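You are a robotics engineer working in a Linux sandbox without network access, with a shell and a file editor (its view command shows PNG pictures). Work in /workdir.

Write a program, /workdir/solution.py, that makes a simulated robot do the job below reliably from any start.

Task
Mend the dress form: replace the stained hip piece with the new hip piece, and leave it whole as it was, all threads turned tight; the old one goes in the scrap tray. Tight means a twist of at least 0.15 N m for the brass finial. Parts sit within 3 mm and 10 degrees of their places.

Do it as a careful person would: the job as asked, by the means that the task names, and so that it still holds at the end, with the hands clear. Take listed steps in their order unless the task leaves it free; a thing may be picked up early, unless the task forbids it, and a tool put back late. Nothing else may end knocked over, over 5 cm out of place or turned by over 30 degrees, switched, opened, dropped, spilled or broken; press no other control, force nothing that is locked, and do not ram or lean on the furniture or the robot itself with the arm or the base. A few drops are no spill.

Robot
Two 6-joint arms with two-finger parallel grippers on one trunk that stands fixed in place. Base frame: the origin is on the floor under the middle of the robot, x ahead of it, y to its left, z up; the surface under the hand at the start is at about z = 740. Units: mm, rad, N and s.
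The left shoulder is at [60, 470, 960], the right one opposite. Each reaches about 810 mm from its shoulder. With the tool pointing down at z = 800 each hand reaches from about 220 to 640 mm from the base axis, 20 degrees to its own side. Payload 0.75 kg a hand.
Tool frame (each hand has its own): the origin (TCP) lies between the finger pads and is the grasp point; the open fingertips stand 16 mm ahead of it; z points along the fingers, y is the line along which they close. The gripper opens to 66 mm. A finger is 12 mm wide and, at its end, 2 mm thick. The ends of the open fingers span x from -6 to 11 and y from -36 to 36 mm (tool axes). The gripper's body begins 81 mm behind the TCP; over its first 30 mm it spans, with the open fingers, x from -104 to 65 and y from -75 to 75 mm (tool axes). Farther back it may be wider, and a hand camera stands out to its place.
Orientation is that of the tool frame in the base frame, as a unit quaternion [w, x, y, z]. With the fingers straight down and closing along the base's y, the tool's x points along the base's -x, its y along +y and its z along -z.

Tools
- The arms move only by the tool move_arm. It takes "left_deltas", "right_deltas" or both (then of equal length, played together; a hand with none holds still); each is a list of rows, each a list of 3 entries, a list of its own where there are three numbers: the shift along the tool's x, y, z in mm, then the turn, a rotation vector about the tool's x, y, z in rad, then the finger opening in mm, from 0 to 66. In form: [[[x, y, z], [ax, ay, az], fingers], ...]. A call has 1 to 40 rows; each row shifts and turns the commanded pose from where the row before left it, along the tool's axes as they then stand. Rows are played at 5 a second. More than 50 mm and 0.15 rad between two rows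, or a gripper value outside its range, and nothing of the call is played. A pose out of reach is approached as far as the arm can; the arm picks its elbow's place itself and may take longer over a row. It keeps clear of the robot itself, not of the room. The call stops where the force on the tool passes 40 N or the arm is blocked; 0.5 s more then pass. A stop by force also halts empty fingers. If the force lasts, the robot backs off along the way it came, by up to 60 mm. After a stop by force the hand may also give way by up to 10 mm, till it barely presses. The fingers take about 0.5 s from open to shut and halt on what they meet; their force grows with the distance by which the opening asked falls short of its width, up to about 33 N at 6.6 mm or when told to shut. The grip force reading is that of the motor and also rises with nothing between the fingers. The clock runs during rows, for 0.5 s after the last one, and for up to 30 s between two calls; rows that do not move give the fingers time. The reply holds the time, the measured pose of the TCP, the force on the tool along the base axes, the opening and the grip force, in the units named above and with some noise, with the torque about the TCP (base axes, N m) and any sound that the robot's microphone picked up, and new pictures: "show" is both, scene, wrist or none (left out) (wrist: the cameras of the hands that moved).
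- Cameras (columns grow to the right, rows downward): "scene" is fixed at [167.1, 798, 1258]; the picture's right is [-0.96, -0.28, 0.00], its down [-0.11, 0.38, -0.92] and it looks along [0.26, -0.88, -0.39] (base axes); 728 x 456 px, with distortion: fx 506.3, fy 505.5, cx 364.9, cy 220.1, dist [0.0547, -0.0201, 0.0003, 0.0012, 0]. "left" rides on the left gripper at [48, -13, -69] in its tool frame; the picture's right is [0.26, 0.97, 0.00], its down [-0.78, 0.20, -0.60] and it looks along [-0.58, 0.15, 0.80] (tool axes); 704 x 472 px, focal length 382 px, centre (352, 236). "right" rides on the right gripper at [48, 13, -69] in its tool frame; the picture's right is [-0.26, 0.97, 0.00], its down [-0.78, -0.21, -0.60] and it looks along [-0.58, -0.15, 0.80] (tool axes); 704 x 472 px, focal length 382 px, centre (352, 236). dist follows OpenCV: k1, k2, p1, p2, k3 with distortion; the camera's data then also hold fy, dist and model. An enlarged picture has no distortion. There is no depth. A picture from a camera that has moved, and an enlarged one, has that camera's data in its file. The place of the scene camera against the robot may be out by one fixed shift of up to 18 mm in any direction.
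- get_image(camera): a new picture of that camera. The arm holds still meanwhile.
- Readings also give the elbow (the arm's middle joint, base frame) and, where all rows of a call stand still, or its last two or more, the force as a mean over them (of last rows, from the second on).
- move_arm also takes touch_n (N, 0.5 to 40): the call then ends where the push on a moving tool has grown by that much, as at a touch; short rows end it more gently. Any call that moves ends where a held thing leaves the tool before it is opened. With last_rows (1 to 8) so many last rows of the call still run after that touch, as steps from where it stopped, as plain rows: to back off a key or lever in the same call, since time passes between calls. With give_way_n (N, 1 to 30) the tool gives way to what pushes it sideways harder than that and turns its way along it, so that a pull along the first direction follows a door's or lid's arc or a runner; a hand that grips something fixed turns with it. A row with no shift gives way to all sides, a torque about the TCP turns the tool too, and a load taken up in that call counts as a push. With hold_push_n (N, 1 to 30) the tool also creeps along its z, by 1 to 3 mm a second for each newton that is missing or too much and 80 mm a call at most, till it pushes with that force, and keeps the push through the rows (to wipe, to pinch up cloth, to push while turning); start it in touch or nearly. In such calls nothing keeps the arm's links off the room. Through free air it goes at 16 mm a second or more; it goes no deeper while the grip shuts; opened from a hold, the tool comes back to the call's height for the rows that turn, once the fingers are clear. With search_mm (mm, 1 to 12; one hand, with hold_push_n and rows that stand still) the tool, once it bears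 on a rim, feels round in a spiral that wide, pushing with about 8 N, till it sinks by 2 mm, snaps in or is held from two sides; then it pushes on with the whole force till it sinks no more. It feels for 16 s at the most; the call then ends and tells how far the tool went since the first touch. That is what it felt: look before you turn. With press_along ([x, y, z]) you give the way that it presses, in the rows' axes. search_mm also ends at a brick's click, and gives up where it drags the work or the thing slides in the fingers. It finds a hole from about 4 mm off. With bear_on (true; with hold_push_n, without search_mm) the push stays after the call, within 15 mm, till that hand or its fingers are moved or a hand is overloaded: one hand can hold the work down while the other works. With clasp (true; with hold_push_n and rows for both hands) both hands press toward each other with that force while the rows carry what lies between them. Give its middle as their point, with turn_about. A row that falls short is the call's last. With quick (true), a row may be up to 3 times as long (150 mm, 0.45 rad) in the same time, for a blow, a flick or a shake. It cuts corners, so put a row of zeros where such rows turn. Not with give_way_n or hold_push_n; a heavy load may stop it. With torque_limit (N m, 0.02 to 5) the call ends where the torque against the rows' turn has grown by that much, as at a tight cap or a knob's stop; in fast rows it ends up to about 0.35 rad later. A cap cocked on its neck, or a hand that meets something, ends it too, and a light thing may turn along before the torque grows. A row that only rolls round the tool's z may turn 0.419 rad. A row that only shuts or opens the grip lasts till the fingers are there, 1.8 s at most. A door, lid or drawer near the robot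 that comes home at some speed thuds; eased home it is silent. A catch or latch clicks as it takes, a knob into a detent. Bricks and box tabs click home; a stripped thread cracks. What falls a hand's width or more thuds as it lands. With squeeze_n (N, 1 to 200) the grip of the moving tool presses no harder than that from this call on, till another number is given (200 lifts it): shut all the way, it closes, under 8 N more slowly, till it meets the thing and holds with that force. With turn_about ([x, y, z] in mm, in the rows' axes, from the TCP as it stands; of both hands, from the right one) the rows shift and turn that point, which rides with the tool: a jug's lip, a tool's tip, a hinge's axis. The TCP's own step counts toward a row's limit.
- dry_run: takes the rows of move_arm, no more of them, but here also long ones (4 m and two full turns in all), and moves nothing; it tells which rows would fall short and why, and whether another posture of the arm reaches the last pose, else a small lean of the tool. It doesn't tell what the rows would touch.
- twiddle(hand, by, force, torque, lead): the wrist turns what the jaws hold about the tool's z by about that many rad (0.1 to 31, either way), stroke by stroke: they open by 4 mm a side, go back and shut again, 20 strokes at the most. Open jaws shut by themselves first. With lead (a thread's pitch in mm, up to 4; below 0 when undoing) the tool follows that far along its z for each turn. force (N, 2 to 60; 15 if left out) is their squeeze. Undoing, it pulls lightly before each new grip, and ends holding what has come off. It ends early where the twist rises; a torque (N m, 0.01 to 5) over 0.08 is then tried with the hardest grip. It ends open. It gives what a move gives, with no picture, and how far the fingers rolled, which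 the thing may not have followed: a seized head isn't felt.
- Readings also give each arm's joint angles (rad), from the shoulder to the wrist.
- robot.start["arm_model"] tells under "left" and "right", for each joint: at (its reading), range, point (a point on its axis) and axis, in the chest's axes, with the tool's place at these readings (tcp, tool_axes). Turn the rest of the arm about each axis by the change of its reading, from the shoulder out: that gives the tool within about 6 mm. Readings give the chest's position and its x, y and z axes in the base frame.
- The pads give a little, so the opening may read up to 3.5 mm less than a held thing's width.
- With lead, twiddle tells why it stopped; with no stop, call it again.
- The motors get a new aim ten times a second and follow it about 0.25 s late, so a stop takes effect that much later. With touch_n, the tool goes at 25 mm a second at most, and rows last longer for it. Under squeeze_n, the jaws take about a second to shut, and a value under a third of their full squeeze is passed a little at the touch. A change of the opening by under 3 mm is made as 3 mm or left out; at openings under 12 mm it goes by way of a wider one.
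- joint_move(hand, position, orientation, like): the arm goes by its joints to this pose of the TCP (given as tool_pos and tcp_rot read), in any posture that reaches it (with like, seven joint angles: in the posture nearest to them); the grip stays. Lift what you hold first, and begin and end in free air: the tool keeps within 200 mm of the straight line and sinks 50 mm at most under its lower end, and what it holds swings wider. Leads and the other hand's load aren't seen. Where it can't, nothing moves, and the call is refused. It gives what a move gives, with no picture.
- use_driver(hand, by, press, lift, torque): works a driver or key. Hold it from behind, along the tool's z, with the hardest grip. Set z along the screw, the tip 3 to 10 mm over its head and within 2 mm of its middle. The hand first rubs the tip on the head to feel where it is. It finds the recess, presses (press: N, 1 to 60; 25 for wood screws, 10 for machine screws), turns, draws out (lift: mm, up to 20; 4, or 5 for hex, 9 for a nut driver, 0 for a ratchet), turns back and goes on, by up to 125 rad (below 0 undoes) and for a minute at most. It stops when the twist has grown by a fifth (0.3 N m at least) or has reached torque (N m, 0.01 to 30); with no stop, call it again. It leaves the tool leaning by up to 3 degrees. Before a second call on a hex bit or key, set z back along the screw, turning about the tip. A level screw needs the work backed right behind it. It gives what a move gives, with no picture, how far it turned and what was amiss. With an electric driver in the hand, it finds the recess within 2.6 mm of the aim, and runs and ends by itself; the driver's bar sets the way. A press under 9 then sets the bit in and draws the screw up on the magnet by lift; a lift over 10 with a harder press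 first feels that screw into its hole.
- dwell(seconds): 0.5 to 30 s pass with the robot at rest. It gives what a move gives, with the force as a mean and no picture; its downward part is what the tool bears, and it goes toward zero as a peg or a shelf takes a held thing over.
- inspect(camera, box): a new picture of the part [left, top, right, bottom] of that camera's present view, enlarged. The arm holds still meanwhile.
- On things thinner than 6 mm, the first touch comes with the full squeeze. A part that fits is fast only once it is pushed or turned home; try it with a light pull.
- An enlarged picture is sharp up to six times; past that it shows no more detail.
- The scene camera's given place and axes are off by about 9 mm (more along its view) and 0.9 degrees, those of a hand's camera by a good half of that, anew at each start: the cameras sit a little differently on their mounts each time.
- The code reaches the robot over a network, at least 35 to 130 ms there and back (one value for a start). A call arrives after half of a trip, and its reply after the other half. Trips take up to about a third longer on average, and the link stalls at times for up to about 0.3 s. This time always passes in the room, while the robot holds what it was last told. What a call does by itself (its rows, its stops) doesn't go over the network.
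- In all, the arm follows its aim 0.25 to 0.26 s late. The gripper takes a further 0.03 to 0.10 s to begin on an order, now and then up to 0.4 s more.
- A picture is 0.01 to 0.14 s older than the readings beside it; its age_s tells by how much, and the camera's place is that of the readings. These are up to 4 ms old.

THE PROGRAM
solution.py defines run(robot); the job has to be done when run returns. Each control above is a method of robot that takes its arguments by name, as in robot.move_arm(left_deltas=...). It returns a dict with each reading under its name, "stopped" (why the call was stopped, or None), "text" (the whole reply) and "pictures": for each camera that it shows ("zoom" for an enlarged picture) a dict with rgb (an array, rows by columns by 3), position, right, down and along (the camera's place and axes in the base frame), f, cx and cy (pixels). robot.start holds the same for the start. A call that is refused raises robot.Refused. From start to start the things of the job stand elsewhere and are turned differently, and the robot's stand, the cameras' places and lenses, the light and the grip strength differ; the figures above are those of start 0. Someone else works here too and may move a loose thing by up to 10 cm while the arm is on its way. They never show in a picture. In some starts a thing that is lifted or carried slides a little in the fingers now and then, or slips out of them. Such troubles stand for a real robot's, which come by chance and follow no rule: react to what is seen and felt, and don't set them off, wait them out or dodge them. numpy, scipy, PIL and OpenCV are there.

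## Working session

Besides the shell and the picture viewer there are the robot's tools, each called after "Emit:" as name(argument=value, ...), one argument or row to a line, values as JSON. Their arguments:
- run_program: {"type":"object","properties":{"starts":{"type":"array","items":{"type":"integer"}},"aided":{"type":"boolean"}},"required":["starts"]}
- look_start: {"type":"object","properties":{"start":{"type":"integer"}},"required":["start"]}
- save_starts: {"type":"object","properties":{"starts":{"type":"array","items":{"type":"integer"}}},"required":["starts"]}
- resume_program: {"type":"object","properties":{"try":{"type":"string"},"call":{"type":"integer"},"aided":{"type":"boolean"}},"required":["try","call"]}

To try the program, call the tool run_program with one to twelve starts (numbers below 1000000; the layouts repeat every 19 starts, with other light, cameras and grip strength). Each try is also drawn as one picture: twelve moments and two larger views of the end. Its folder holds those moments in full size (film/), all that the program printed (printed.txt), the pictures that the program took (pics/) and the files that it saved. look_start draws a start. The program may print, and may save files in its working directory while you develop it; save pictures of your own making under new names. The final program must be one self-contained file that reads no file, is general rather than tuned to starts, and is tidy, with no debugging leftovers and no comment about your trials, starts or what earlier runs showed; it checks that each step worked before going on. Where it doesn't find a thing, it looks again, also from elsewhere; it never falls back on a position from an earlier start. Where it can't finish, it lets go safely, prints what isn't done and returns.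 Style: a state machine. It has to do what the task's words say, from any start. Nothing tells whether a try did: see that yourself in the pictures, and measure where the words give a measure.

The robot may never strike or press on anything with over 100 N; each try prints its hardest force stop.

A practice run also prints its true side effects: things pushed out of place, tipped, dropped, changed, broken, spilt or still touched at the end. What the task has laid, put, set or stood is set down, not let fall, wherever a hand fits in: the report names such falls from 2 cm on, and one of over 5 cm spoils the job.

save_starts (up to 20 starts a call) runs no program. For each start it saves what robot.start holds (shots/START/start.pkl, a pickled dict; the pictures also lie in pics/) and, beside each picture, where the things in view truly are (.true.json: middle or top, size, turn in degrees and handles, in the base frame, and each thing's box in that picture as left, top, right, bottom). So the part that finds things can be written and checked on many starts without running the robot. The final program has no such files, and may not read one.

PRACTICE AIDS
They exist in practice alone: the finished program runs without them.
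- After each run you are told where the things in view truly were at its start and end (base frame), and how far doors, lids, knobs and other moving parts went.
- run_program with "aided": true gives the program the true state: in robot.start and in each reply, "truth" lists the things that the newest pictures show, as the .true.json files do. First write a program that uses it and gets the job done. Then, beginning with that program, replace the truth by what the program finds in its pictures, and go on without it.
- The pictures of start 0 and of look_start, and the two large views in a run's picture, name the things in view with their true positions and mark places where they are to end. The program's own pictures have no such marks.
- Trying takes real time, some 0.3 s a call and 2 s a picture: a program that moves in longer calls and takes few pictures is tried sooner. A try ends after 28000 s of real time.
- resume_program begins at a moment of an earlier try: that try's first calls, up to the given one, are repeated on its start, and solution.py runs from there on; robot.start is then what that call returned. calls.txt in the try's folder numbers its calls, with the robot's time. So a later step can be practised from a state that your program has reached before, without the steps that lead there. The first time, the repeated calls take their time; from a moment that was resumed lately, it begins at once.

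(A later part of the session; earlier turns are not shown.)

```bash
cd /workdir; cat src/a_head.py src/b_shapes.py
```

```text
"""Mends the dress form: swaps the stained hip piece for the new one.

The arms first calibrate themselves from their own pictures. Parts are then
found by fitting their shapes to those pictures, and a state machine takes the
form apart and builds it up again, checking every step.

Units: mm, rad, N, s; angles named azimuth, dip and roll are in degrees.
"""
import contextlib
import copy
import enum
import functools
import heapq
import itertools

import cv2
import numpy as np
from scipy import ndimage, sparse
from scipy.spatial import ConvexHull, KDTree
from scipy.spatial.transform import Rotation

HANDS = ("left", "right")
UP = np.array([0.0, 0.0, 1.0])
TABLE_Z = 740.0


# ---------------------------------------------------------------- geometry

def rot_axis(a, i, j):
    R = np.zeros(np.shape(a) + (3, 3))
    R[..., i, i] = R[..., j, j] = np.cos(a)
    R[..., j, i] = np.sin(a)
    R[..., i, j] = -R[..., j, i]
    R[..., 3 - i - j, 3 - i - j] = 1.0
    return R


def rot_z(a):
    return rot_axis(a, 0, 1)


def rot_y(a):
    return rot_axis(a, 2, 0)


def rot_exp(v):
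    return Rotation.from_rotvec(v).as_matrix()


def rot_log(R):
    return Rotation.from_matrix(R).as_rotvec()


def unit(v):
    return v / np.maximum(np.linalg.norm(v, axis=-1, keepdims=True), 1e-9)


def wrap(a, period=2 * np.pi):
    return (a + period / 2) % period - period / 2


def nearest_rotation(M):
    U, _, Vt = np.linalg.svd(np.asarray(M, float))
    return U @ Vt


def cross_matrices(v):
    return np.cross(np.eye(3), v[..., None, :])


def lever(p):
    """Turns a small shift and turn about the origin into the same about p."""
    return np.block([[np.eye(3), -cross_matrices(p)], [np.zeros((3, 3)), np.eye(3)]])


def aim(azimuth, dip, roll=0.0):
    """Tool axes that point to an azimuth and dip; with no roll the camera is below."""
    return rot_z(np.radians(azimuth)) @ rot_y(np.radians(90 + dip)) @ rot_z(np.radians(roll))


def level(azimuth):
    return rot_z(np.radians(azimuth))[:, 0]


def heading(v):
    return np.degrees(np.arctan2(v[1], v[0]))


def from_segment(points, a, b):
    """Distance of points from the segment between a and b."""
    t = np.clip((points - a) @ (b - a) / max((b - a) @ (b - a), 1e-9), 0, 1)
    return np.linalg.norm(points - a - t[..., None] * (b - a), axis=-1)


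def cube(middle, half):
    """The middles of a cube's faces."""
    return middle + half * np.r_[np.eye(3), -np.eye(3)]


def thinned(points, cell):
    """One row for each cell of a grid in space."""
    return points[np.unique(np.round(points[:, :3] / cell), axis=0, return_index=True)[1]]


class Pose:
    """A rigid transform: place p and axes R (as columns)."""

    def __init__(self, p=(0.0, 0.0, 0.0), R=np.eye(3)):
        self.p, self.R = np.array(p, float), np.array(R, float)

    def __matmul__(self, other):
        return Pose(self.p + self.R @ other.p, self.R @ other.R)

    def __call__(self, points):
        return np.asarray(points, float) @ self.R.T + self.p

    def inv(self):
        return Pose(-self.R.T @ self.p, self.R.T)

    def shifted(self, d):
        return Pose(self.p + d, self.R)

    def raised(self, dz):
        return self.shifted(dz * UP)

    def spun(self, angle):
        """Turned round its own z."""
        return Pose(self.p, self.R @ rot_z(angle))

    def backed(self, distance):
        return self.shifted(-distance * self.R[:, 2])

    def nudged(self, d):
        """Shifted by d[:3] and turned on the spot by d[3:], both in the outer axes."""
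        return Pose(self.p + d[:3], rot_exp(d[3:]) @ self.R)

    def to(self, other):
        """The nudge that leads to the other pose."""
        return np.r_[other.p - self.p, rot_log(other.R @ self.R.T)]

    def tilt(self):
        return np.degrees(np.arccos(np.clip(self.R[2, 2], -1, 1)))

    def yaw(self):
        return np.arctan2(self.R[1, 0] - self.R[0, 1], self.R[0, 0] + self.R[1, 1])


# -------------------------------------------------------------- kinematics

UPPER_ARM, ELBOW_OFFSET, FOREARM, HAND_LENGTH = 300.0, 59.55, 300.0, 199.75
JOINT_LOW = np.array([-3.054, -1.815, 0.3, -3.054, -1.833, -3.054])
JOINT_HIGH = np.array([3.054, 1.222, 3.107, 3.054, 2.199, 3.054])
JOINT_GIVE = np.array([0.0028, 0.0022, 0.0028, 0.008, 0.006, 0.08])  # rad for each N m

# How an arm differs from its drawing, with the spread to be expected: joint zeros,
# camera shift, camera turn, shoulder shift, shoulder lean, link lengths.
FAULT_SPREAD = np.r_[[0.035] * 6, [6.0] * 3, [0.009] * 3, [1.2] * 3, [0.002] * 2, [0.6] * 2]


def within_limits(q, margin=0.08):
    return ((q > JOINT_LOW + margin) & (q < JOINT_HIGH - margin)).all(-1)


class Chain:
    """One arm's kinematics, as its motors read it and as it truly is."""

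    def __init__(self, hand, start):
        self.side = side = 1.0 if hand == "left" else -1.0
        self.shoulder = np.add(start["arm_model"][hand]["point"][1], np.round(start["chest position"]))
        self.signs = np.array([-side, 1, 1, -side, 1, -side])
        self.mount = Pose([47.8, -12.6 * side, -69.35], nearest_rotation(np.transpose(
            [[0.2560 * side, 0.9667, 0.0], [-0.7763, 0.2056 * side, -0.5960], [-0.5762, 0.1526 * side, 0.8030]])))
        self.faults = np.zeros(len(FAULT_SPREAD))

    def links(self, q, stretch=(0.0, 0.0)):
        """Elbow, wrist, tool point and tool axes for one or many sets of joint angles."""
        q = np.moveaxis(q, -1, 0)
        upper = rot_z(q[0]) @ rot_y(q[1])
        fore = upper @ rot_y(q[2])
        elbow = self.shoulder + upper @ [ELBOW_OFFSET, 0, UPPER_ARM + stretch[0]]
        wrist = elbow + (FOREARM + stretch[1]) * fore[..., 2]
        R = fore @ rot_z(q[3]) @ rot_y(q[4]) @ rot_z(q[5])
        return elbow, wrist, wrist + HAND_LENGTH * R[..., 2], R

    def read_pose(self, q):
        return Pose(*self.links(q)[2:])

    def angles(self, p, R, bend):
        """Joint angles for rows of places and axes, with the wrist bent to one side; NaN out of reach."""
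        x, y, z = (p - HAND_LENGTH * R[:, :, 2] - self.shoulder).T
        upper, kink = np.hypot(ELBOW_OFFSET, UPPER_ARM), np.arctan2(ELBOW_OFFSET, UPPER_ARM)
        c = (x * x + y * y + z * z - upper ** 2 - FOREARM ** 2) / (2 * upper * FOREARM)
        elbow = np.arccos(np.where(np.abs(c) <= 1, c, np.nan))
        waist = np.arctan2(y, x)
        shoulder = np.arctan2(np.hypot(x, y), z) - kink - np.arctan2(FOREARM * np.sin(elbow), upper + FOREARM * c)
        M = ((rot_z(waist) @ rot_y(shoulder + elbow + kink)).transpose(0, 2, 1) @ R).transpose(1, 2, 0)
        return np.array([waist, shoulder, elbow + kink, np.arctan2(bend * M[1, 2], bend * M[0, 2]),
                         bend * np.arccos(np.clip(M[2, 2], -1, 1)), np.arctan2(bend * M[2, 1], -bend * M[2, 0])]).T

    def true_pose(self, q, faults=None):
        f = self.faults if faults is None else faults
        tool = Pose(*self.links(q + f[:6], f[17:19])[2:])
        lean = rot_exp([f[15], f[16], 0.0])
        return Pose(self.shoulder + f[12:15] + lean @ (tool.p - self.shoulder), lean @ tool.R)

    def camera_mount(self, faults=None):
        f = self.faults if faults is None else faults
        return self.mount.nudged(f[6:12])

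    def camera_pose(self, q, faults=None):
        return self.true_pose(q, faults) @ self.camera_mount(faults)

    def joints_for(self, poses, bend):
        """Rows of joint readings at which the tool truly has these poses."""
        f = self.faults
        lean = rot_exp([f[15], f[16], 0.0])
        p = self.shoulder + (np.reshape([pose.p for pose in poses], (-1, 3)) - self.shoulder - f[12:15]) @ lean
        R = lean.T @ np.reshape([pose.R for pose in poses], (-1, 3, 3))
        return self.angles(2 * p - self.links(self.angles(p, R, bend), f[17:19])[2], R, bend) - f[:6]

    def bend(self, q):
        return 1.0 if q[4] + self.faults[4] >= 0 else -1.0

    def wrist_bend(self, q):
        """How far the wrist is from straight, as read or in truth."""
        return min(abs(q[4]), abs(q[4] + self.faults[4]))

    def postures(self, poses):
        """Pairs of a pose's number and joint readings, well inside their limits, that give it."""
        found = np.concatenate([self.joints_for(poses, bend) for bend in (1, -1)])
        return [(k % len(poses), found[k]) for k in np.flatnonzero(within_limits(found))]

    def looking(self, dip, roll):
        """The tool pose at which the camera, at the origin, has a free view along x and down by dip."""
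        mount = self.camera_mount()
        sight = rot_z(np.radians(roll)) @ mount.R @ unit(np.array([0.0, -0.2, 1.0]))
        sine = np.clip(np.sin(np.radians(dip)) / np.hypot(sight[0], sight[2]), -1, 1)
        lean = np.arcsin(sine) - np.arctan2(sight[0], sight[2])
        R = aim(-heading(rot_y(np.pi / 2 + lean) @ sight), np.degrees(lean), roll)
        return Pose(-R @ mount.p, R)

    def jacobian(self, q):
        """Shift and turn of the tool for a turn of each joint."""
        elbow, wrist, tool, R = self.links(q)
        across = rot_z(q[0])[:, 1]
        bend = (rot_z(q[0]) @ rot_y(q[1] + q[2]) @ rot_z(q[3]))[:, 1]
        axes = np.array([UP, across, across, unit(wrist - elbow), bend, R[:, 2]])
        pivots = np.array([self.shoulder, self.shoulder, elbow, wrist, wrist, wrist])
        return np.c_[np.cross(axes, tool - pivots), axes].T

    def weight_torques(self, q):
        """Rough torque of the arm's own weight on each joint, in N m."""
        elbow, wrist, tool, _ = self.links(q)
        J = self.jacobian(q)
        masses = [(7.8, (self.shoulder + elbow) / 2, 2), (8.8, elbow + 0.57 * (wrist - elbow), 3),
                  (8.8, wrist + 0.43 * (tool - wrist), 6)]
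        return sum(-1e-3 * weight * (J[2] + np.cross(J[3:].T, at - tool)[:, 2]) * (np.arange(6) < carried_by)
                   for weight, at, carried_by in masses)

    def sag(self, q):
        """How far each joint hangs beyond its command."""
        return self.weight_torques(q) * JOINT_GIVE

    def stiction(self, q):
        """How far each joint trails a command that moves."""
        return np.array([0.005, 0.0017, 0.0013, 0.0026, 0.002, 0.0048]) + 0.62 * np.abs(self.sag(q))


# ------------------------------------------------------------------ shapes

def span_inside(normals, offsets, start, way):
    """The part of each segment start + t * way (t from 0 to 1) that lies behind all planes."""
    rate = way @ normals.T
    t = (offsets - start @ normals.T) / np.where(np.abs(rate) < 1e-9, 1e-9, rate)
    entering = rate <= -1e-9
    return np.where(entering, t, 0.0).max(1).clip(min=0.0), np.where(entering, 1.0, t).min(1).clip(max=1.0)


class Hull:
    """A convex solid round its corners."""

    def __init__(self, corners):
        self.corners = np.array(corners, float)
        hull = ConvexHull(self.corners)
        planes = np.unique(hull.equations.round(6), axis=0)
        self.normals, self.offsets, self.faces = planes[:, :3], -planes[:, 3], self.corners[hull.simplices]

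    def skin(self):
        shares = np.array([(i, j, 30 - i - j) for i in range(31) for j in range(31 - i)]) / 30
        cell = max(10.0, np.ptp(self.corners, axis=0).max() / 20)
        return np.r_[self.corners, thinned((shares @ self.faces).reshape(-1, 3), cell)]

    def distance(self, points):
        return (self.normals @ points.T - self.offsets[:, None]).max(0)

    def hides(self, points, eye, slack):
        enter, leave = span_inside(self.normals, self.offsets - slack, points, eye - points)
        return enter < leave

    def outline(self, eye):
        return np.zeros((0, 7))


def box(xs, ys, zs):
    return Hull(list(itertools.product(xs, ys, zs)))


class Loft:
    """An upright solid with oval sections.

    Its rows hold height, half length (x), half width (y) and the chest's swell towards -y.
    Rows of two make it round.
    """

    def __init__(self, rows, squareness=2.0, step=2.5, chest=(0.0, 1.0)):
        self.rows = np.array([(*row, row[1], 0.0) if len(row) == 2 else (*row, 0.0)[:4] for row in rows], float)
        self.squareness, self.step, self.chest = squareness, step, chest
        levels = np.concatenate([np.linspace(a[0] + 0.02, b[0] - 0.02, int(np.linalg.norm(b - a) / step) + 2)
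                                 for a, b in zip(self.rows, self.rows[1:])])[:, None]
        turn = np.linspace(0, 2 * np.pi, 61)
        self.grid = self.surface(levels, turn)
        self.normals = unit(np.cross(self.surface(levels, turn + 0.01) - self.surface(levels, turn - 0.01),
                                     self.surface(levels + 0.01, turn) - self.grid))
        self.corners = self.grid[:, ::5].reshape(-1, 3)
        self.bounds = box(*zip(self.grid.min((0, 1)), self.grid.max((0, 1))))

    def raised(self, dz):
        return Loft(self.rows + [dz, 0, 0, 0], self.squareness, self.step, self.chest)

    def skin(self):
        lid = [self.grid[-1] * [scale, scale, 1.0] for scale in np.linspace(0, 0.8, 5)]
        return thinned(np.concatenate([*self.grid[::-1], *lid]), 5.0)

    def column(self, k, z):
        return np.interp(z, self.rows[:, 0], self.rows[:, k])

    def half_width(self, x, y, z):
        if not self.rows[:, 3].any():
            return self.column(2, z)
        middle, spread = self.chest
        swell = np.exp(-((x - middle) / spread) ** 2) + np.exp(-((x + middle) / spread) ** 2)
        return self.column(2, z) + (y < 0) * self.column(3, z) * swell

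    def surface(self, z, turn):
        c, s = np.cos(turn), np.sin(turn)
        scale = (np.abs(c) ** self.squareness + np.abs(s) ** self.squareness) ** (-1 / self.squareness)
        x = self.column(1, z) * c * scale
        return np.stack(np.broadcast_arrays(x, self.half_width(x, s, z) * s * scale, z), -1)

    def distance(self, points):
        x, y, z = np.moveaxis(points, -1, 0)
        n = self.squareness
        size = (np.abs(x / self.column(1, z)) ** n + np.abs(y / self.half_width(x, y, z)) ** n + 1e-9) ** (1 / n)
        radial = (np.hypot(x, y) + 1e-3) * (1 - 1 / size)
        axial = np.maximum(self.rows[0, 0] - z, z - self.rows[-1, 0])
        return np.where((radial > 0) & (axial > 0), np.hypot(radial, axial), np.maximum(radial, axial))

    def hides(self, points, eye, slack):
        enter, leave = span_inside(self.bounds.normals, self.bounds.offsets, points, eye - points)
        hidden = enter < leave
        t = np.linspace(enter[hidden], leave[hidden], 26)[1:-1, :, None]
        hidden[hidden] = (self.distance(points[hidden] + t * (eye - points[hidden])) < -slack).any(0)
        return hidden

    def outline(self, eye):
        """Marks along the silhouette."""
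        facing = ((eye - self.grid) * self.normals).sum(-1)
        both = np.concatenate([self.grid, self.normals], -1)
        found = []
        for f, v in ((facing, both), (facing.T[::2], both.transpose(1, 0, 2)[::2])):
            i, j = np.nonzero(f[:, :-1] * f[:, 1:] < 0)
            found.append(v[i, j] + (f[i, j] / (f[i, j] - f[i, j + 1]))[:, None] * (v[i, j + 1] - v[i, j]))
        found = thinned(np.concatenate(found), self.step)
        return np.c_[found[:, :3], unit(np.cross(found[:, 3:], eye - found[:, :3])), np.zeros(len(found))]

    def rim(self, z, scale=1.0):
        return curve(self.surface(z, np.linspace(0, 2 * np.pi, 121)) * [scale, scale, 1.0], self.step)

    def seam(self, turn):
        return curve(self.surface(self.rows[:, 0], turn) + 0.15 * rot_z(turn)[:, 0], self.step, width=0.8)


def curve(corners, step, width=0.0):
    """Marks along a polyline: place, tangent and, for a dark line instead of an edge, its width."""
    corners = np.array(corners, float)
    length = np.r_[0, np.cumsum(np.linalg.norm(np.diff(corners, axis=0), axis=1))]
    count = max(int(length[-1] / step), 1)
    at = (np.arange(count) + 0.5) * length[-1] / count
    before, after = (np.transpose([np.interp(at + d, length, c) for c in corners.T]) for d in (-0.2, 0.2))
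    return np.c_[(before + after) / 2, unit(after - before), np.full(count, width)]


def oblong(half_x, half_y, z, step, corner=0.6):
    """Marks along a level rectangle, short of its corners."""
    a, b = half_x - corner, half_y - corner
    return np.concatenate([curve([(s * x0, s * y0, z), (s * x1, s * y1, z)], step) for s in (1, -1)
                           for x0, y0, x1, y1 in ((-a, half_y, a, half_y), (half_x, -b, half_x, b))])


def circle(radius, z, step):
    return curve(rot_z(np.linspace(0, 2 * np.pi, 121)) @ [radius, 0.0, z], step)


class Shape:
    """Solids and the edges and lines that show on them; it looks the same after a turn by period."""

    def __init__(self, solids, marks=(), period=2 * np.pi):
        self.solids, self.period = solids, period
        self.marks = np.concatenate([np.zeros((0, 7)), *marks])
        self.corners = np.concatenate([s.corners for s in solids])
        self.middle = (self.corners.min(0) + self.corners.max(0)) / 2
        self.radius = np.linalg.norm(self.corners - self.middle, axis=1).max()
        self.height = self.corners[:, 2].max()

    def skin(self):
        """Points all over the surface."""
        return np.concatenate([s.skin() for s in self.solids])

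    def distance(self, points):
        return np.min([s.distance(points) for s in self.solids], axis=0)

    def hides(self, points, eye, slack):
        return np.any([s.hides(points, eye, slack) for s in self.solids], axis=0)

    def contour(self, eye):
        """The marks that show from there."""
        marks = np.concatenate([self.marks, *(s.outline(eye) for s in self.solids)])
        return marks[~self.hides(marks[:, :3], eye, 0.35)]

    @functools.lru_cache(maxsize=None)
    def sketch(self, towards):
        """A few of the marks that show from afar in that direction."""
        marks = self.contour(self.middle + 400 * unit(np.array(towards)))
        return marks[np.linspace(0, len(marks) - 1, 48).astype(int)].astype(np.float32)

    def resting(self, R, z):
        """The pose with these axes that has the middle over the origin and the lowest point at z."""
        return Pose([*-(R @ self.middle)[:2], z - (self.corners @ R[2]).min()], R)


class Body:
    """A shape at a place."""

    def __init__(self, name, shape, pose=None):
        self.name, self.shape, self.pose = name, shape, pose

    def at(self, pose):
        return Body(self.name, self.shape, pose)

    @property
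    def middle(self):
        return self.pose(self.shape.middle)

    @property
    def corners(self):
        return self.pose(self.shape.corners)

    def distance(self, points):
        return self.shape.distance(self.pose.inv()(points))

    def hides(self, points, eye, slack=0.0):
        sight = points - eye
        along = np.clip(sight @ (self.middle - eye) / np.maximum((sight ** 2).sum(1), 1e-9), 0, 1)
        near = np.linalg.norm(eye + along[:, None] * sight - self.middle, axis=1) < self.shape.radius - slack
        if near.any():
            inverse = self.pose.inv()
            near[near] = self.shape.hides(inverse(points[near]), inverse(eye), slack)
        return near


@functools.lru_cache(maxsize=None)
def hand_shape(opening, with_camera=False):
    """The gripper in tool axes."""
    fingers = [Hull([(x, side * (opening / 2 + y), z) for z, xs, ys in (
        (15.5, (-2, 9), (0, 2)), (-48, (-27, 25), (5.5, 29)), (-75, (-21, 21), (7, 29))) for x in xs for y in ys])
        for side in (1, -1)]
    body = [box((-21, 28), (-78, 78), (-104, -72)), box((-38, 28), (-32, 32), (-230, -104)),
            box((-116, -38), (-24, 24), (-141, -95))]
    return Shape(fingers + body + [box((28, 67), (-25, 25), (-104, -76))] * with_camera)


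# ------------------------------------------------------------ the things

SLOT, SLOT_MOUTH = (6.4, 3.4), (8.4, 5.4)
POST_TOP, STUD_TOP = 206.5, 221.0


def seams(loft):
    return [loft.seam(turn) for turn in (0, 1.02, np.pi - 1.02, np.pi, np.pi + 1.02, -1.02)]


def hip_shape():
    body = Loft([(0, 40.1, 27.5), (6, 40.6, 28.05), (12, 40.9, 28.3), (20, 40.2, 28.0), (30, 38.3, 26.65),
                 (40, 34.45, 24.1), (50, 31.0, 21.9), (62, 27.5, 20.0)], 2.26, 3.0)
    return Shape([body], [body.rim(0), body.rim(62), *seams(body), oblong(*SLOT, 62, 1.5),
                          oblong(*SLOT_MOUTH, 0, 2.5)], np.pi)


def bust_shape():
    body = Loft([(0, 28.0, 20.6), (10, 29.6, 20.4, 0.45), (20, 31.6, 21.0, 2.3), (28, 33.4, 21.5, 6.6),
                 (35, 35.0, 21.7, 9.8), (42, 35.95, 21.6, 8.9), (52, 37.5, 20.7, 4.7), (62.3, 40.6, 18.2, 0.9),
                 (66.9, 39.8, 16.9), (70.4, 36.6, 15.7), (76.4, 24.35, 13.9), (81, 16.55, 13.0), (84.9, 13.8, 12.8),
                 (88, 13.2, 13.0)], 2.26, 3.0, (13.6, 12.1))
    belt = Loft([(0.57, 28.2, 20.5), (5.0, 29.0, 21.0)], 2.26, 3.0)
    return Shape([body, belt], [belt.rim(0.57), belt.rim(5.0), body.rim(88), *seams(body), oblong(*SLOT, 88, 1.5),
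                                oblong(*SLOT_MOUTH, 0, 2.5)])


def ring_shape():
    body = Loft([(0, 14.4), (1.25, 15.45), (8.2, 15.35), (10, 14.1)], step=1.6)
    return Shape([body], [body.rim(0), body.rim(10), circle(7.45, 0, 1.3), circle(7.45, 10, 1.3)], 0.0)


def finial_shape():
    body = Loft([(0, 11.05), (1.75, 10.9), (4.7, 6.3), (8, 5.8), (12.3, 12.1), (21.4, 12.3), (25, 11.7),
                 (29.5, 7.5), (32, 1.9)], step=1.3)
    return Shape([body], [*(body.rim(z) for z in (0, 1.75, 4.7, 8)), circle(3.2, 0, 1.3)], 0.0)


def stand_shape():
    base = Loft([(0, 55.6), (14.5, 55.8), (15.3, 54.6), (21.5, 20), (28.3, 6)], step=4.0)
    stem, collar = Loft([(28.3, 5.8), (43.7, 5.8)]), Loft([(43.7, 17.8), (48, 17.8)])
    post = Loft([(48, 5.85, 2.9), (POST_TOP, 5.85, 2.9)], 12, 3.0)
    stud = Loft([(POST_TOP, 2.8), (219.6, 2.8), (STUD_TOP, 2.0)], step=1.0)
    return Shape([base, stem, collar, post, stud], [base.rim(0), base.rim(14.5), collar.rim(43.7), collar.rim(48),
                                                    oblong(5.85, 2.9, POST_TOP, 1.2), stud.rim(STUD_TOP)])


def tray_shape():
    sides = ((-85, -82), (82, 85))
    walls = [box(s, (-85, 85), (0, 35)) for s in sides] + [box((-85, 85), s, (0, 35)) for s in sides]
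    return Shape([box((-85, 85), (-85, 85), (0, 4)), *walls],
                 [oblong(85, 85, 35, 6.0, 14), oblong(82, 82, 4, 6.0, 14), oblong(85, 85, 0, 6.0, 14)], np.pi / 2)


def board_shape():
    return Shape([box((-75, 75), (-80, 80), (0, 12))], [oblong(75, 80, 12, 6.0), oblong(67, 72, 12, 6.0)], np.pi)


def table_shape():
    return Shape([box((-381, 381), (-610, 610), (-20, 0))], [oblong(381, 610, 0, 10.0)], np.pi)


def leaflet_shape():
    face = np.array([(-210, -96, 3), (210, -96, 3), (210, 53, 263), (-210, 53, 263)])
    return Shape([Hull(np.r_[face, face + [0, 3, -2]])], [curve(face[[k, k - 1]], 10.0) for k in range(4)])


@functools.lru_cache(maxsize=None)
def stacked(*layers):
    """One shape made of (shape, height) layers."""
    return Shape([solid.raised(z) for shape, z in layers for solid in shape.solids],
                 [shape.marks + z * np.eye(7)[2] for shape, z in layers])
```

```bash
cd /workdir; cat src/c_calib.py src/d_fit.py
```

```text
# ------------------------------------------------- pictures and calibration

class View:
    """One picture of the first arm's camera, with the joint readings that belong to it."""

    def __init__(self, picture, arms):
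        self.arms = [(arm.chain, arm.q, round(arm.opening)) for arm in arms]
        self.chain, self.q, _ = self.arms[0]
        self.rgb = np.ascontiguousarray(picture["rgb"], np.uint8)
        self.f = float(picture["f"])
        self.centre = np.array([picture["cx"], picture["cy"]], float) - 0.5
        self.size = np.array(self.rgb.shape[1::-1])
        self._tones = {}
        self.update()

    def update(self):
        self.camera = self.chain.camera_pose(self.q)
        self.hands = [Body("hand", hand_shape(opening, chain is not self.chain), chain.true_pose(q))
                      for chain, q, opening in self.arms]

    def nudged(self, nudge):
        view = copy.copy(self)
        view.camera = self.camera.nudged(nudge)
        return view

    def tones(self, blur):
        """Log brightness and two colour differences, blurred by so many pixels."""
        level = int(np.log2(max(blur, 1.0)) * 2)
        if level not in self._tones:
            r, g, b = np.log(self.rgb.astype(np.float32) + 16).transpose(2, 0, 1)
            tones = np.dstack([0.3 * r + 0.5 * g + 0.2 * b, 1.5 * (r - g), 0.75 * (r + g) - 1.5 * b])
            self._tones[level] = cv2.GaussianBlur(tones, (0, 0), 0.5 * 2 ** (level / 2))
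        return self._tones[level]

    def sample(self, uv, blur):
        flat = uv.reshape(-1, uv.shape[-2], 2).astype(np.float32)
        values = cv2.remap(self.tones(blur), flat, None, cv2.INTER_LINEAR, borderMode=cv2.BORDER_REPLICATE)
        return values.reshape(*uv.shape[:-1], 3)

    def project(self, points):
        x = (np.asarray(points, float) - self.camera.p) @ self.camera.R
        return self.f * x[..., :2] / np.maximum(x[..., 2:], 1.0) + self.centre

    def depth(self, points):
        return (np.asarray(points, float) - self.camera.p) @ self.camera.R[:, 2]

    def rays(self, uv):
        x = (np.asarray(uv, float) - self.centre) / self.f
        return unit(np.concatenate([x, np.ones_like(x[..., :1])], -1) @ self.camera.R.T)

    def on_level(self, uv, z):
        """Where the rays of these pixels meet the level z."""
        d = self.rays(uv)
        return self.camera.p + d * (z - self.camera.p[2]) / np.minimum(d[..., 2:], -1e-3)

    def shows(self, uv, margin=0):
        return ((uv >= margin) & (uv <= self.size - 1 - margin)).all(-1)


class Calibration:
    """Bundle adjustment that finds the faults of both arms from the still surroundings."""

    PIXEL_NOISE = 0.35
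    POSE_NOISE = np.array([0.15] * 3 + [0.0003] * 3)

    def __init__(self, chains):
        self.chains, self.views, self.features = list(chains), [], []
        self.sift = cv2.SIFT_create(1800, contrastThreshold=0.015, enable_precise_upscale=True)
        self.candidates = {}
        self.points = np.zeros((0, 3))
        self.covariance = None

    def add(self, view):
        grey = cv2.cvtColor(view.rgb, cv2.COLOR_RGB2GRAY)
        keys, descriptors = self.sift.detectAndCompute(grey, None)
        if len(keys) < 30:
            return
        descriptors = np.sqrt(descriptors / np.maximum(descriptors.sum(1, keepdims=True), 1e-6))
        pixels = np.array([k.pt for k in keys])
        for i, (earlier_pixels, earlier) in enumerate(self.features):
            alike = earlier @ descriptors.T
            best = alike.argmax(1)
            gaps = np.sqrt(np.maximum(2 - 2 * np.partition(alike, -2, axis=1)[:, -2:], 1e-9))
            ratio = gaps[:, 1] / gaps[:, 0]
            moved = np.linalg.norm(pixels[best] - earlier_pixels, axis=1) > 3
            own = np.flatnonzero((ratio < 0.85) & moved & (alike.argmax(0)[best] == np.arange(len(best))))
            self.candidates[i, len(self.views)] = own, best[own], ratio[own]
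        self.views.append(view)
        self.features.append((pixels, descriptors))

    def solve(self):
        """Returns the number of picture points that each arm's faults rest on."""
        if self.covariance is None:
            self._adjust(*self._tracks(rough=True), widest=30.0, steps=22)
        return self._adjust(*self._tracks(rough=False), widest=2.0, steps=9)

    def doubt(self, chain, q):
        """Standard deviation of the tool's place at q, in mm."""
        n, k = len(FAULT_SPREAD), self.chains.index(chain)
        slope = self._slopes(chain.true_pose, chain, q)[:3]
        return np.sqrt(np.trace(slope @ self.covariance[k * n:k * n + n, k * n:k * n + n] @ slope.T))

    @staticmethod
    def _slopes(pose_of, chain, q):
        here = pose_of(q)
        return np.transpose([here.to(pose_of(q, chain.faults + step)) * 1e3
                             for step in np.diag(FAULT_SPREAD) * 1e-3])

    def _pair(self, i, j, rough):
        """The matches of two views that agree with their geometry."""
        a, b, ratio = self.candidates[i, j]
        first, second = self.views[i], self.views[j]
        uv_a, uv_b = self.features[i][0][a], self.features[j][0][b]
        ray_a, ray_b = first.rays(uv_a), second.rays(uv_b)
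        base = unit(second.camera.p - first.camera.p)
        miss = np.abs((unit(np.cross(base, ray_a)) * ray_b).sum(1))
        if not rough:
            keep = (miss < 2.0 / first.f) & (ray_a @ base > ray_b @ base - 0.01)
            return (a[keep], b[keep]) if keep.sum() >= 8 else ((), ())
        keep = (miss < 0.2) & (ratio < 0.75)
        if keep.sum() < 15:
            return (), ()
        lens = np.array([[first.f, 0, first.centre[0]], [0, first.f, first.centre[1]], [0, 0, 1]])
        _, fits = cv2.findEssentialMat(uv_a[keep], uv_b[keep], lens, cv2.USAC_ACCURATE, 0.999, 1.0)
        if fits is None or np.count_nonzero(fits) < 15:
            return (), ()
        return a[keep][fits.ravel() > 0], b[keep][fits.ravel() > 0]

    def _tracks(self, rough):
        """Sightings of points seen more than once: view number, point number, pixel."""
        counts = [len(uv) for uv, _ in self.features]
        first = np.r_[0, np.cumsum(counts)]
        links = np.array([(first[i] + a, first[j] + b) for i, j in self.candidates
                          for a, b in zip(*self._pair(i, j, rough))], int).reshape(-1, 2)
        graph = sparse.coo_matrix((np.ones(len(links)), links.T), shape=(first[-1],) * 2)
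        label = sparse.csgraph.connected_components(graph, directed=False)[1]
        view = np.repeat(np.arange(len(counts)), counts)
        length = np.bincount(label)
        distinct = np.bincount(np.unique(label * len(counts) + view) // len(counts))
        keep = ((length > 1) & (length == distinct))[label]
        pixels = np.concatenate([uv for uv, _ in self.features])
        return view[keep], np.unique(label[keep], return_inverse=True)[1], pixels[keep]

    def _triangulate(self, view, point, uv):
        rays = np.zeros((len(uv), 3))
        for i, v in enumerate(self.views):
            rays[view == i] = v.rays(uv[view == i])
        eyes = np.array([v.camera.p for v in self.views])[view]
        across = 1.0005 * np.eye(3) - rays[:, :, None] * rays[:, None, :]
        A, b = np.zeros((point.max() + 1, 3, 3)), np.zeros((point.max() + 1, 3, 1))
        np.add.at(A, point, across)
        np.add.at(b, point, across @ (eyes + 600 * rays)[..., None])
        return np.linalg.solve(A, b)[..., 0]

    def _adjust(self, view, point, uv, widest, steps):
        if len(view) < 50:
            return [0] * len(self.chains)
        views, n = self.views, len(FAULT_SPREAD)
        shared = n * len(self.chains)
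        X = self._triangulate(view, point, uv)
        state = np.r_[np.concatenate([c.faults / FAULT_SPREAD for c in self.chains]), np.zeros(6 * len(views))]
        f, centre = views[0].f, views[0].centre

        def spread_out(blocks, index, count):
            width = blocks.shape[2]
            return sparse.bsr_matrix((blocks, index, np.arange(len(index) + 1)),
                                     shape=(2 * len(index), width * count)).tocsr()

        for step in range(steps):
            lever = np.c_[np.zeros((6 * len(views), shared)), np.diag(np.tile(self.POSE_NOISE, len(views)))]
            for i, v in enumerate(views):
                k = n * self.chains.index(v.chain)
                lever[6 * i:6 * i + 6, k:k + n] = self._slopes(v.chain.camera_pose, v.chain, v.q)
            cameras = [v.camera.nudged(d * self.POSE_NOISE) for v, d in zip(views, state[shared:].reshape(-1, 6))]
            R = np.array([c.R for c in cameras])[view]
            sight = X[point] - np.array([c.p for c in cameras])[view]
            x = np.einsum("nji,nj->ni", R, sight)
            z = np.maximum(x[:, 2:], 40.0)
            error = f * x[:, :2] / z + centre - uv
            miss = np.linalg.norm(error, axis=1)
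            weight = (x[:, 2] > 40) / np.hypot(1, miss / max(0.6, widest * 0.75 ** step)) / self.PIXEL_NOISE
            lens = np.concatenate([np.tile(np.eye(2), (len(x), 1, 1)), -(x[:, :2] / z)[..., None]], 2)
            by_point = (f * weight[:, None] / z)[..., None] * lens @ R.transpose(0, 2, 1)
            by_camera = np.concatenate([-by_point, by_point @ cross_matrices(sight)], 2)
            Jc, Jx = spread_out(by_camera, view, len(views)), spread_out(by_point, point, len(X))
            Hx = np.tile(1e-5 * np.eye(3), (len(X), 1, 1))
            np.add.at(Hx, point, by_point.transpose(0, 2, 1) @ by_point)
            Hx_inv = sparse.bsr_matrix((np.linalg.inv(Hx), np.arange(len(X)), np.arange(len(X) + 1))).tocsr()
            e, W = (error * weight[:, None]).ravel(), Jc.T @ Jx
            H = lever.T @ (Jc.T @ Jc - W @ Hx_inv @ W.T).toarray() @ lever + np.eye(len(state))
            change = -np.linalg.solve(H, lever.T @ (Jc.T @ e - W @ (Hx_inv @ (Jx.T @ e))) + state)
            X -= (Hx_inv @ (Jx.T @ e + W.T @ (lever @ change))).reshape(-1, 3)
            state += change
            for k, chain in enumerate(self.chains):
                chain.faults = state[k * n:k * n + n] * FAULT_SPREAD
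            for v in views:
                v.update()
        good = miss < 1.0
        self.covariance = np.linalg.inv(H)[:shared, :shared]
        self.points = X[np.bincount(point[good], minlength=len(X)) >= 3]
        owner = np.array([self.chains.index(v.chain) for v in views])[view]
        return [int(np.count_nonzero(good & (owner == k))) for k in range(len(self.chains))]


# ------------------------------------------------- fitting shapes to pictures

EDGE_CONTRAST = 0.07


class Sighting:
    """The marks of one body in one view, with the edges found beside them."""

    CHOICES = 3

    def __init__(self, body, view, others, reach):
        self.view = view
        marks = body.shape.contour(body.pose.inv()(view.camera.p))
        self.total = len(marks)
        places = body.pose(marks[:, :3])
        seen = view.shows(view.project(places), 2) & (view.depth(places) > 25)
        for other in others:
            seen[seen] = ~other.hides(places[seen], view.camera.p, 0.35)
        for hand in view.hands:
            seen[seen] = ~hand.hides(places[seen], view.camera.p, -0.6)
        self.marks, places = marks[seen], places[seen]
        self.uv = view.project(places)
        way = view.project(places + 0.1 * self.marks[:, 3:6] @ body.pose.R.T) - self.uv
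        self.normals = unit(way) @ [[0, 1], [-1, 0]]
        self.scale = view.f / np.median(view.depth(places)) if seen.any() else 1.0
        self.offsets, self.strengths = np.zeros((2, len(places), self.CHOICES))
        if seen.any():
            self._find_edges(max(reach * self.scale, 3.0))

    def _find_edges(self, reach):
        step = max(0.5, reach / 20, 0.05 * self.scale)
        blur = max(0.8, 1.5 * step) / step
        half_line = max(1.8, 0.9 * self.scale) / step
        pad = int(3 * blur + half_line) + 1
        across = np.arange(-int(reach / step) - pad, int(reach / step) + pad + 1) * step
        along = np.linspace(-1, 1, 5) * max(1.5, 0.5 * self.scale)
        tangents = self.normals @ [[0, -1], [1, 0]]
        at = (self.uv[:, None, None] + along[:, None, None] * tangents[:, None, None]
              + across[:, None] * self.normals[:, None, None])
        patches = self.view.sample(at, step)
        profile = ndimage.gaussian_filter1d(patches.mean(1), blur, axis=1, mode="nearest")
        slope = np.linalg.norm(np.gradient(profile, axis=1), axis=2) * 2.5 * blur
        askew = np.linalg.norm(ndimage.gaussian_filter1d(patches[:, -1] - patches[:, 0], blur, axis=1), axis=2)
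        light = profile[..., 0]
        sides = [ndimage.shift(light, (0, d), order=1, mode="nearest") for d in (-half_line, half_line)]
        dark = (sides[0] + sides[1]) / 2 - light - 0.3 * np.abs(sides[0] - sides[1])
        response = np.where(self.marks[:, 6:] > 0, 1.5 * dark, slope)
        before, here, after = (response[:, pad + d:len(across) - pad + d] for d in (-1, 0, 1))
        contrast = np.maximum(here - 0.5 * askew[:, pad:-pad], 0) * ((here > before) & (here >= after))
        best = np.argsort(-contrast, axis=1)[:, :self.CHOICES]
        before, here, after, contrast = (np.take_along_axis(a, best, 1) for a in (before, here, after, contrast))
        fraction = np.clip(0.5 * (after - before) / np.maximum(2 * here - before - after, 1e-6), -0.5, 0.5)
        self.offsets = across[pad + best] + fraction * step
        self.strengths = contrast ** 2 / (contrast ** 2 + EDGE_CONTRAST ** 2)

    def pull(self, pose, camera, spread):
        """For each mark: how far off its edge lies (px), how sure that is, and the slopes by a nudge."""
        places = pose(self.marks[:, :3])
        x = camera.inv()(places)
        uv = self.view.f * x[:, :2] / x[:, 2:] + self.view.centre
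        gaps = self.offsets - ((uv - self.uv) * self.normals).sum(1)[:, None]
        sigma = np.hypot(0.6, spread * self.scale)
        votes = self.strengths * np.exp(-0.5 * (gaps / sigma) ** 2)
        total = votes.sum(1)
        by_x = np.c_[self.normals, -(self.normals * x[:, :2]).sum(1) / x[:, 2]] * self.view.f / x[:, 2:]
        gap = (votes * gaps).sum(1) / np.maximum(total, 1e-9)
        return gap, total / (total + 0.25) / (2 * sigma) ** 2, places, by_x @ camera.R.T, votes.max(1)


class Fit:
    """Moves bodies, and each view a little, until the bodies' marks lie on edges in the pictures.

    Each body comes with the spread (mm, rad; base axes) of its pose as it is given.
    """

    VIEW_SPREAD = np.array([0.7] * 3 + [0.001] * 3)

    def __init__(self, spreads, views, others=(), reach=6.0, view_spread=1.0):
        self.bodies, self.views, self.others = list(spreads), list(views), list(others)
        self.pairs = list(itertools.product(range(len(self.bodies)), range(len(self.views))))
        self.spread = np.concatenate([*spreads.values(), *[self.VIEW_SPREAD * view_spread] * len(views)])
        self.state = np.zeros((len(self.bodies) + len(self.views), 6))
        self.cameras = [v.camera for v in views]
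        while True:
            self._descend(reach)
            if reach < 1.0:
                break
            reach *= 0.42

    def pose(self, body):
        nudge = self.state[self.bodies.index(body)]
        turned = rot_exp(nudge[3:]) @ body.pose.R
        return Pose(body.middle + nudge[:3] - turned @ body.shape.middle, turned)

    def score(self, body):
        """The share of the body's visible marks that lie on an edge."""
        return self._support[self.bodies.index(body)].sum() / max(self._count[self.bodies.index(body)].sum(), 30)

    def doubt(self, body):
        """Standard deviations of the body's place and turn."""
        return self._doubt[self.bodies.index(body)]

    def _descend(self, reach):
        count = len(self.bodies)
        placed = [b.at(self.pose(b)) for b in self.bodies]
        views = [v.nudged(d) for v, d in zip(self.views, self.state[count:])]
        self.sightings = [Sighting(placed[i], views[k], placed[:i] + placed[i + 1:] + self.others, reach)
                          for i, k in self.pairs]
        self._support, self._count = np.zeros((2, count, len(views)))
        for spread in np.geomspace(reach / 2, reach / 5, 6):
            H, g = np.diag(self.spread ** -2.0), -self.state.ravel() / self.spread ** 2
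            poses = [self.pose(b) for b in self.bodies]
            cameras = [v.camera.nudged(d) for v, d in zip(self.views, self.state[count:])]
            for (i, k), sighting in zip(self.pairs, self.sightings):
                gap, weight, places, slope, votes = sighting.pull(poses[i], cameras[k], max(spread, 0.15))
                J = np.c_[slope, np.cross(places - poses[i](self.bodies[i].shape.middle), slope),
                          -slope, -np.cross(places - cameras[k].p, slope)]
                index = np.r_[6 * i:6 * i + 6, 6 * (count + k):6 * (count + k) + 6]
                H[np.ix_(index, index)] += (J.T * weight) @ J
                g[index] += J.T @ (weight * gap)
                self._support[i, k], self._count[i, k] = votes.sum(), len(votes)
            self.state += 1.3 * np.linalg.solve(H, g).reshape(-1, 6)
        self._doubt = np.sqrt(np.diag(np.linalg.inv(H))).reshape(-1, 6)


def spread(shift, rise, tilt, yaw):
    """How well a pose is known: mm sideways, mm in height, degrees of tilt and of yaw."""
    return np.r_[shift, shift, rise, np.radians([tilt, tilt, yaw])] + 1e-6


def edge_evidence(view, reach, level, others):
    """For eight directions, how far each pixel speaks for or against an edge within reach; zero where hidden."""
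    dx, dy = (cv2.Sobel(view.tones(1.5), -1, *order) * 0.4 for order in ((1, 0), (0, 1)))
    xx, xy, yy = (dx * dx).sum(2), (dx * dy).sum(2), (dy * dy).sum(2)
    strength, twice = (xx + yy) / (xx + yy + (1.3 * EDGE_CONTRAST) ** 2), np.arctan2(2 * xy, xx - yy)
    disc = cv2.getStructuringElement(cv2.MORPH_ELLIPSE, (2 * int(np.clip(reach, 1, 15)) + 1,) * 2)
    maps = np.array([cv2.dilate(strength * np.maximum(np.cos(twice - k * np.pi / 4), 0) ** 3, disc) for k in range(8)])
    maps = np.array([cv2.blur(m, disc.shape) for m in maps - 0.15 - 0.8 * maps.mean(0)])
    cells = np.mgrid[4:view.size[0]:8, 4:view.size[1]:8].T
    ground = view.on_level(cells.reshape(-1, 2), level)
    hidden = np.any([b.hides(ground, view.camera.p, -2.0) for b in (*view.hands, *others)], axis=0)
    shown = 1 - cv2.dilate(hidden.reshape(cells.shape[:2]).astype(np.float32), None)
    return maps * cv2.resize(shown, tuple(view.size))


def scan(shape, attitudes, area, views, others, count=3):
    """The poses, among the attitudes shifted all over an area (low and high x, y), that the edges speak for most."""
    step = float(np.clip(shape.radius / 11, 2.0, 14.0))
    grid = np.mgrid[area[0][0]:area[1][0]:step, area[0][1]:area[1][1]:step, 0:1][..., 0].transpose(1, 2, 0)
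    width, level = max(int(110 / step), 20), attitudes[0](shape.middle)[2]
    tiles = [np.s_[i:i + width, j:j + width] for i in range(0, len(grid), width) for j in range(0, grid.shape[1], width)]
    total = np.zeros((len(attitudes), *grid.shape[:2]), np.float32)
    for view in views:
        camera = view.camera
        distance = np.linalg.norm(view.on_level(view.centre, level) - camera.p)
        maps = edge_evidence(view, 0.7 * step * view.f / min(distance, 600), level, others)
        maps = np.pad(maps, ((0, 0), (1, 1), (0, 0))).reshape(-1, view.size[0])
        for tile in tiles:
            places = grid[tile].reshape(-1, 3)
            middles = places + level * UP
            if not (view.shows(view.project(middles), -shape.radius / 2) & (view.depth(middles) > 50)).any():
                continue
            shifts = (places @ camera.R).astype(np.float32).T[:, :, None]
            for k, attitude in enumerate(attitudes):
                marks = shape.sketch(tuple(np.round(5 * unit((camera.p - middles.mean(0)) @ attitude.R))))
                local = camera.inv() @ attitude
                x, tangents = local(marks[:, :3]), marks[:, 3:6] @ local.R.T
                normals = np.cross(x + shifts.mean(1).T, tangents)
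                layer = np.round(np.arctan2(normals[:, 1], normals[:, 0]) * 8 / np.pi) % 8
                u, v, depth = shifts + x.T[:, None].astype(np.float32)
                scale = view.f / np.maximum(depth, 30)
                row = np.clip(v * scale + np.float32(view.centre[1] + 1), 0, int(view.size[1]) + 1)
                found = cv2.remap(maps, u * scale + np.float32(view.centre[0]),
                                  row + (layer * (view.size[1] + 2)).astype(np.float32), cv2.INTER_NEAREST)
                total[k][tile] += found.mean(1).reshape(grid[tile].shape[:2])
    best = total.max(0)
    peaks = np.argwhere((best == ndimage.maximum_filter(best, 7)) & (best > 0.6 * best.max()))
    peaks = sorted(map(tuple, peaks), key=lambda peak: -best[peak])[:count]
    return [attitudes[total[:, i, j].argmax()].shifted(grid[i, j]) for i, j in peaks]
```

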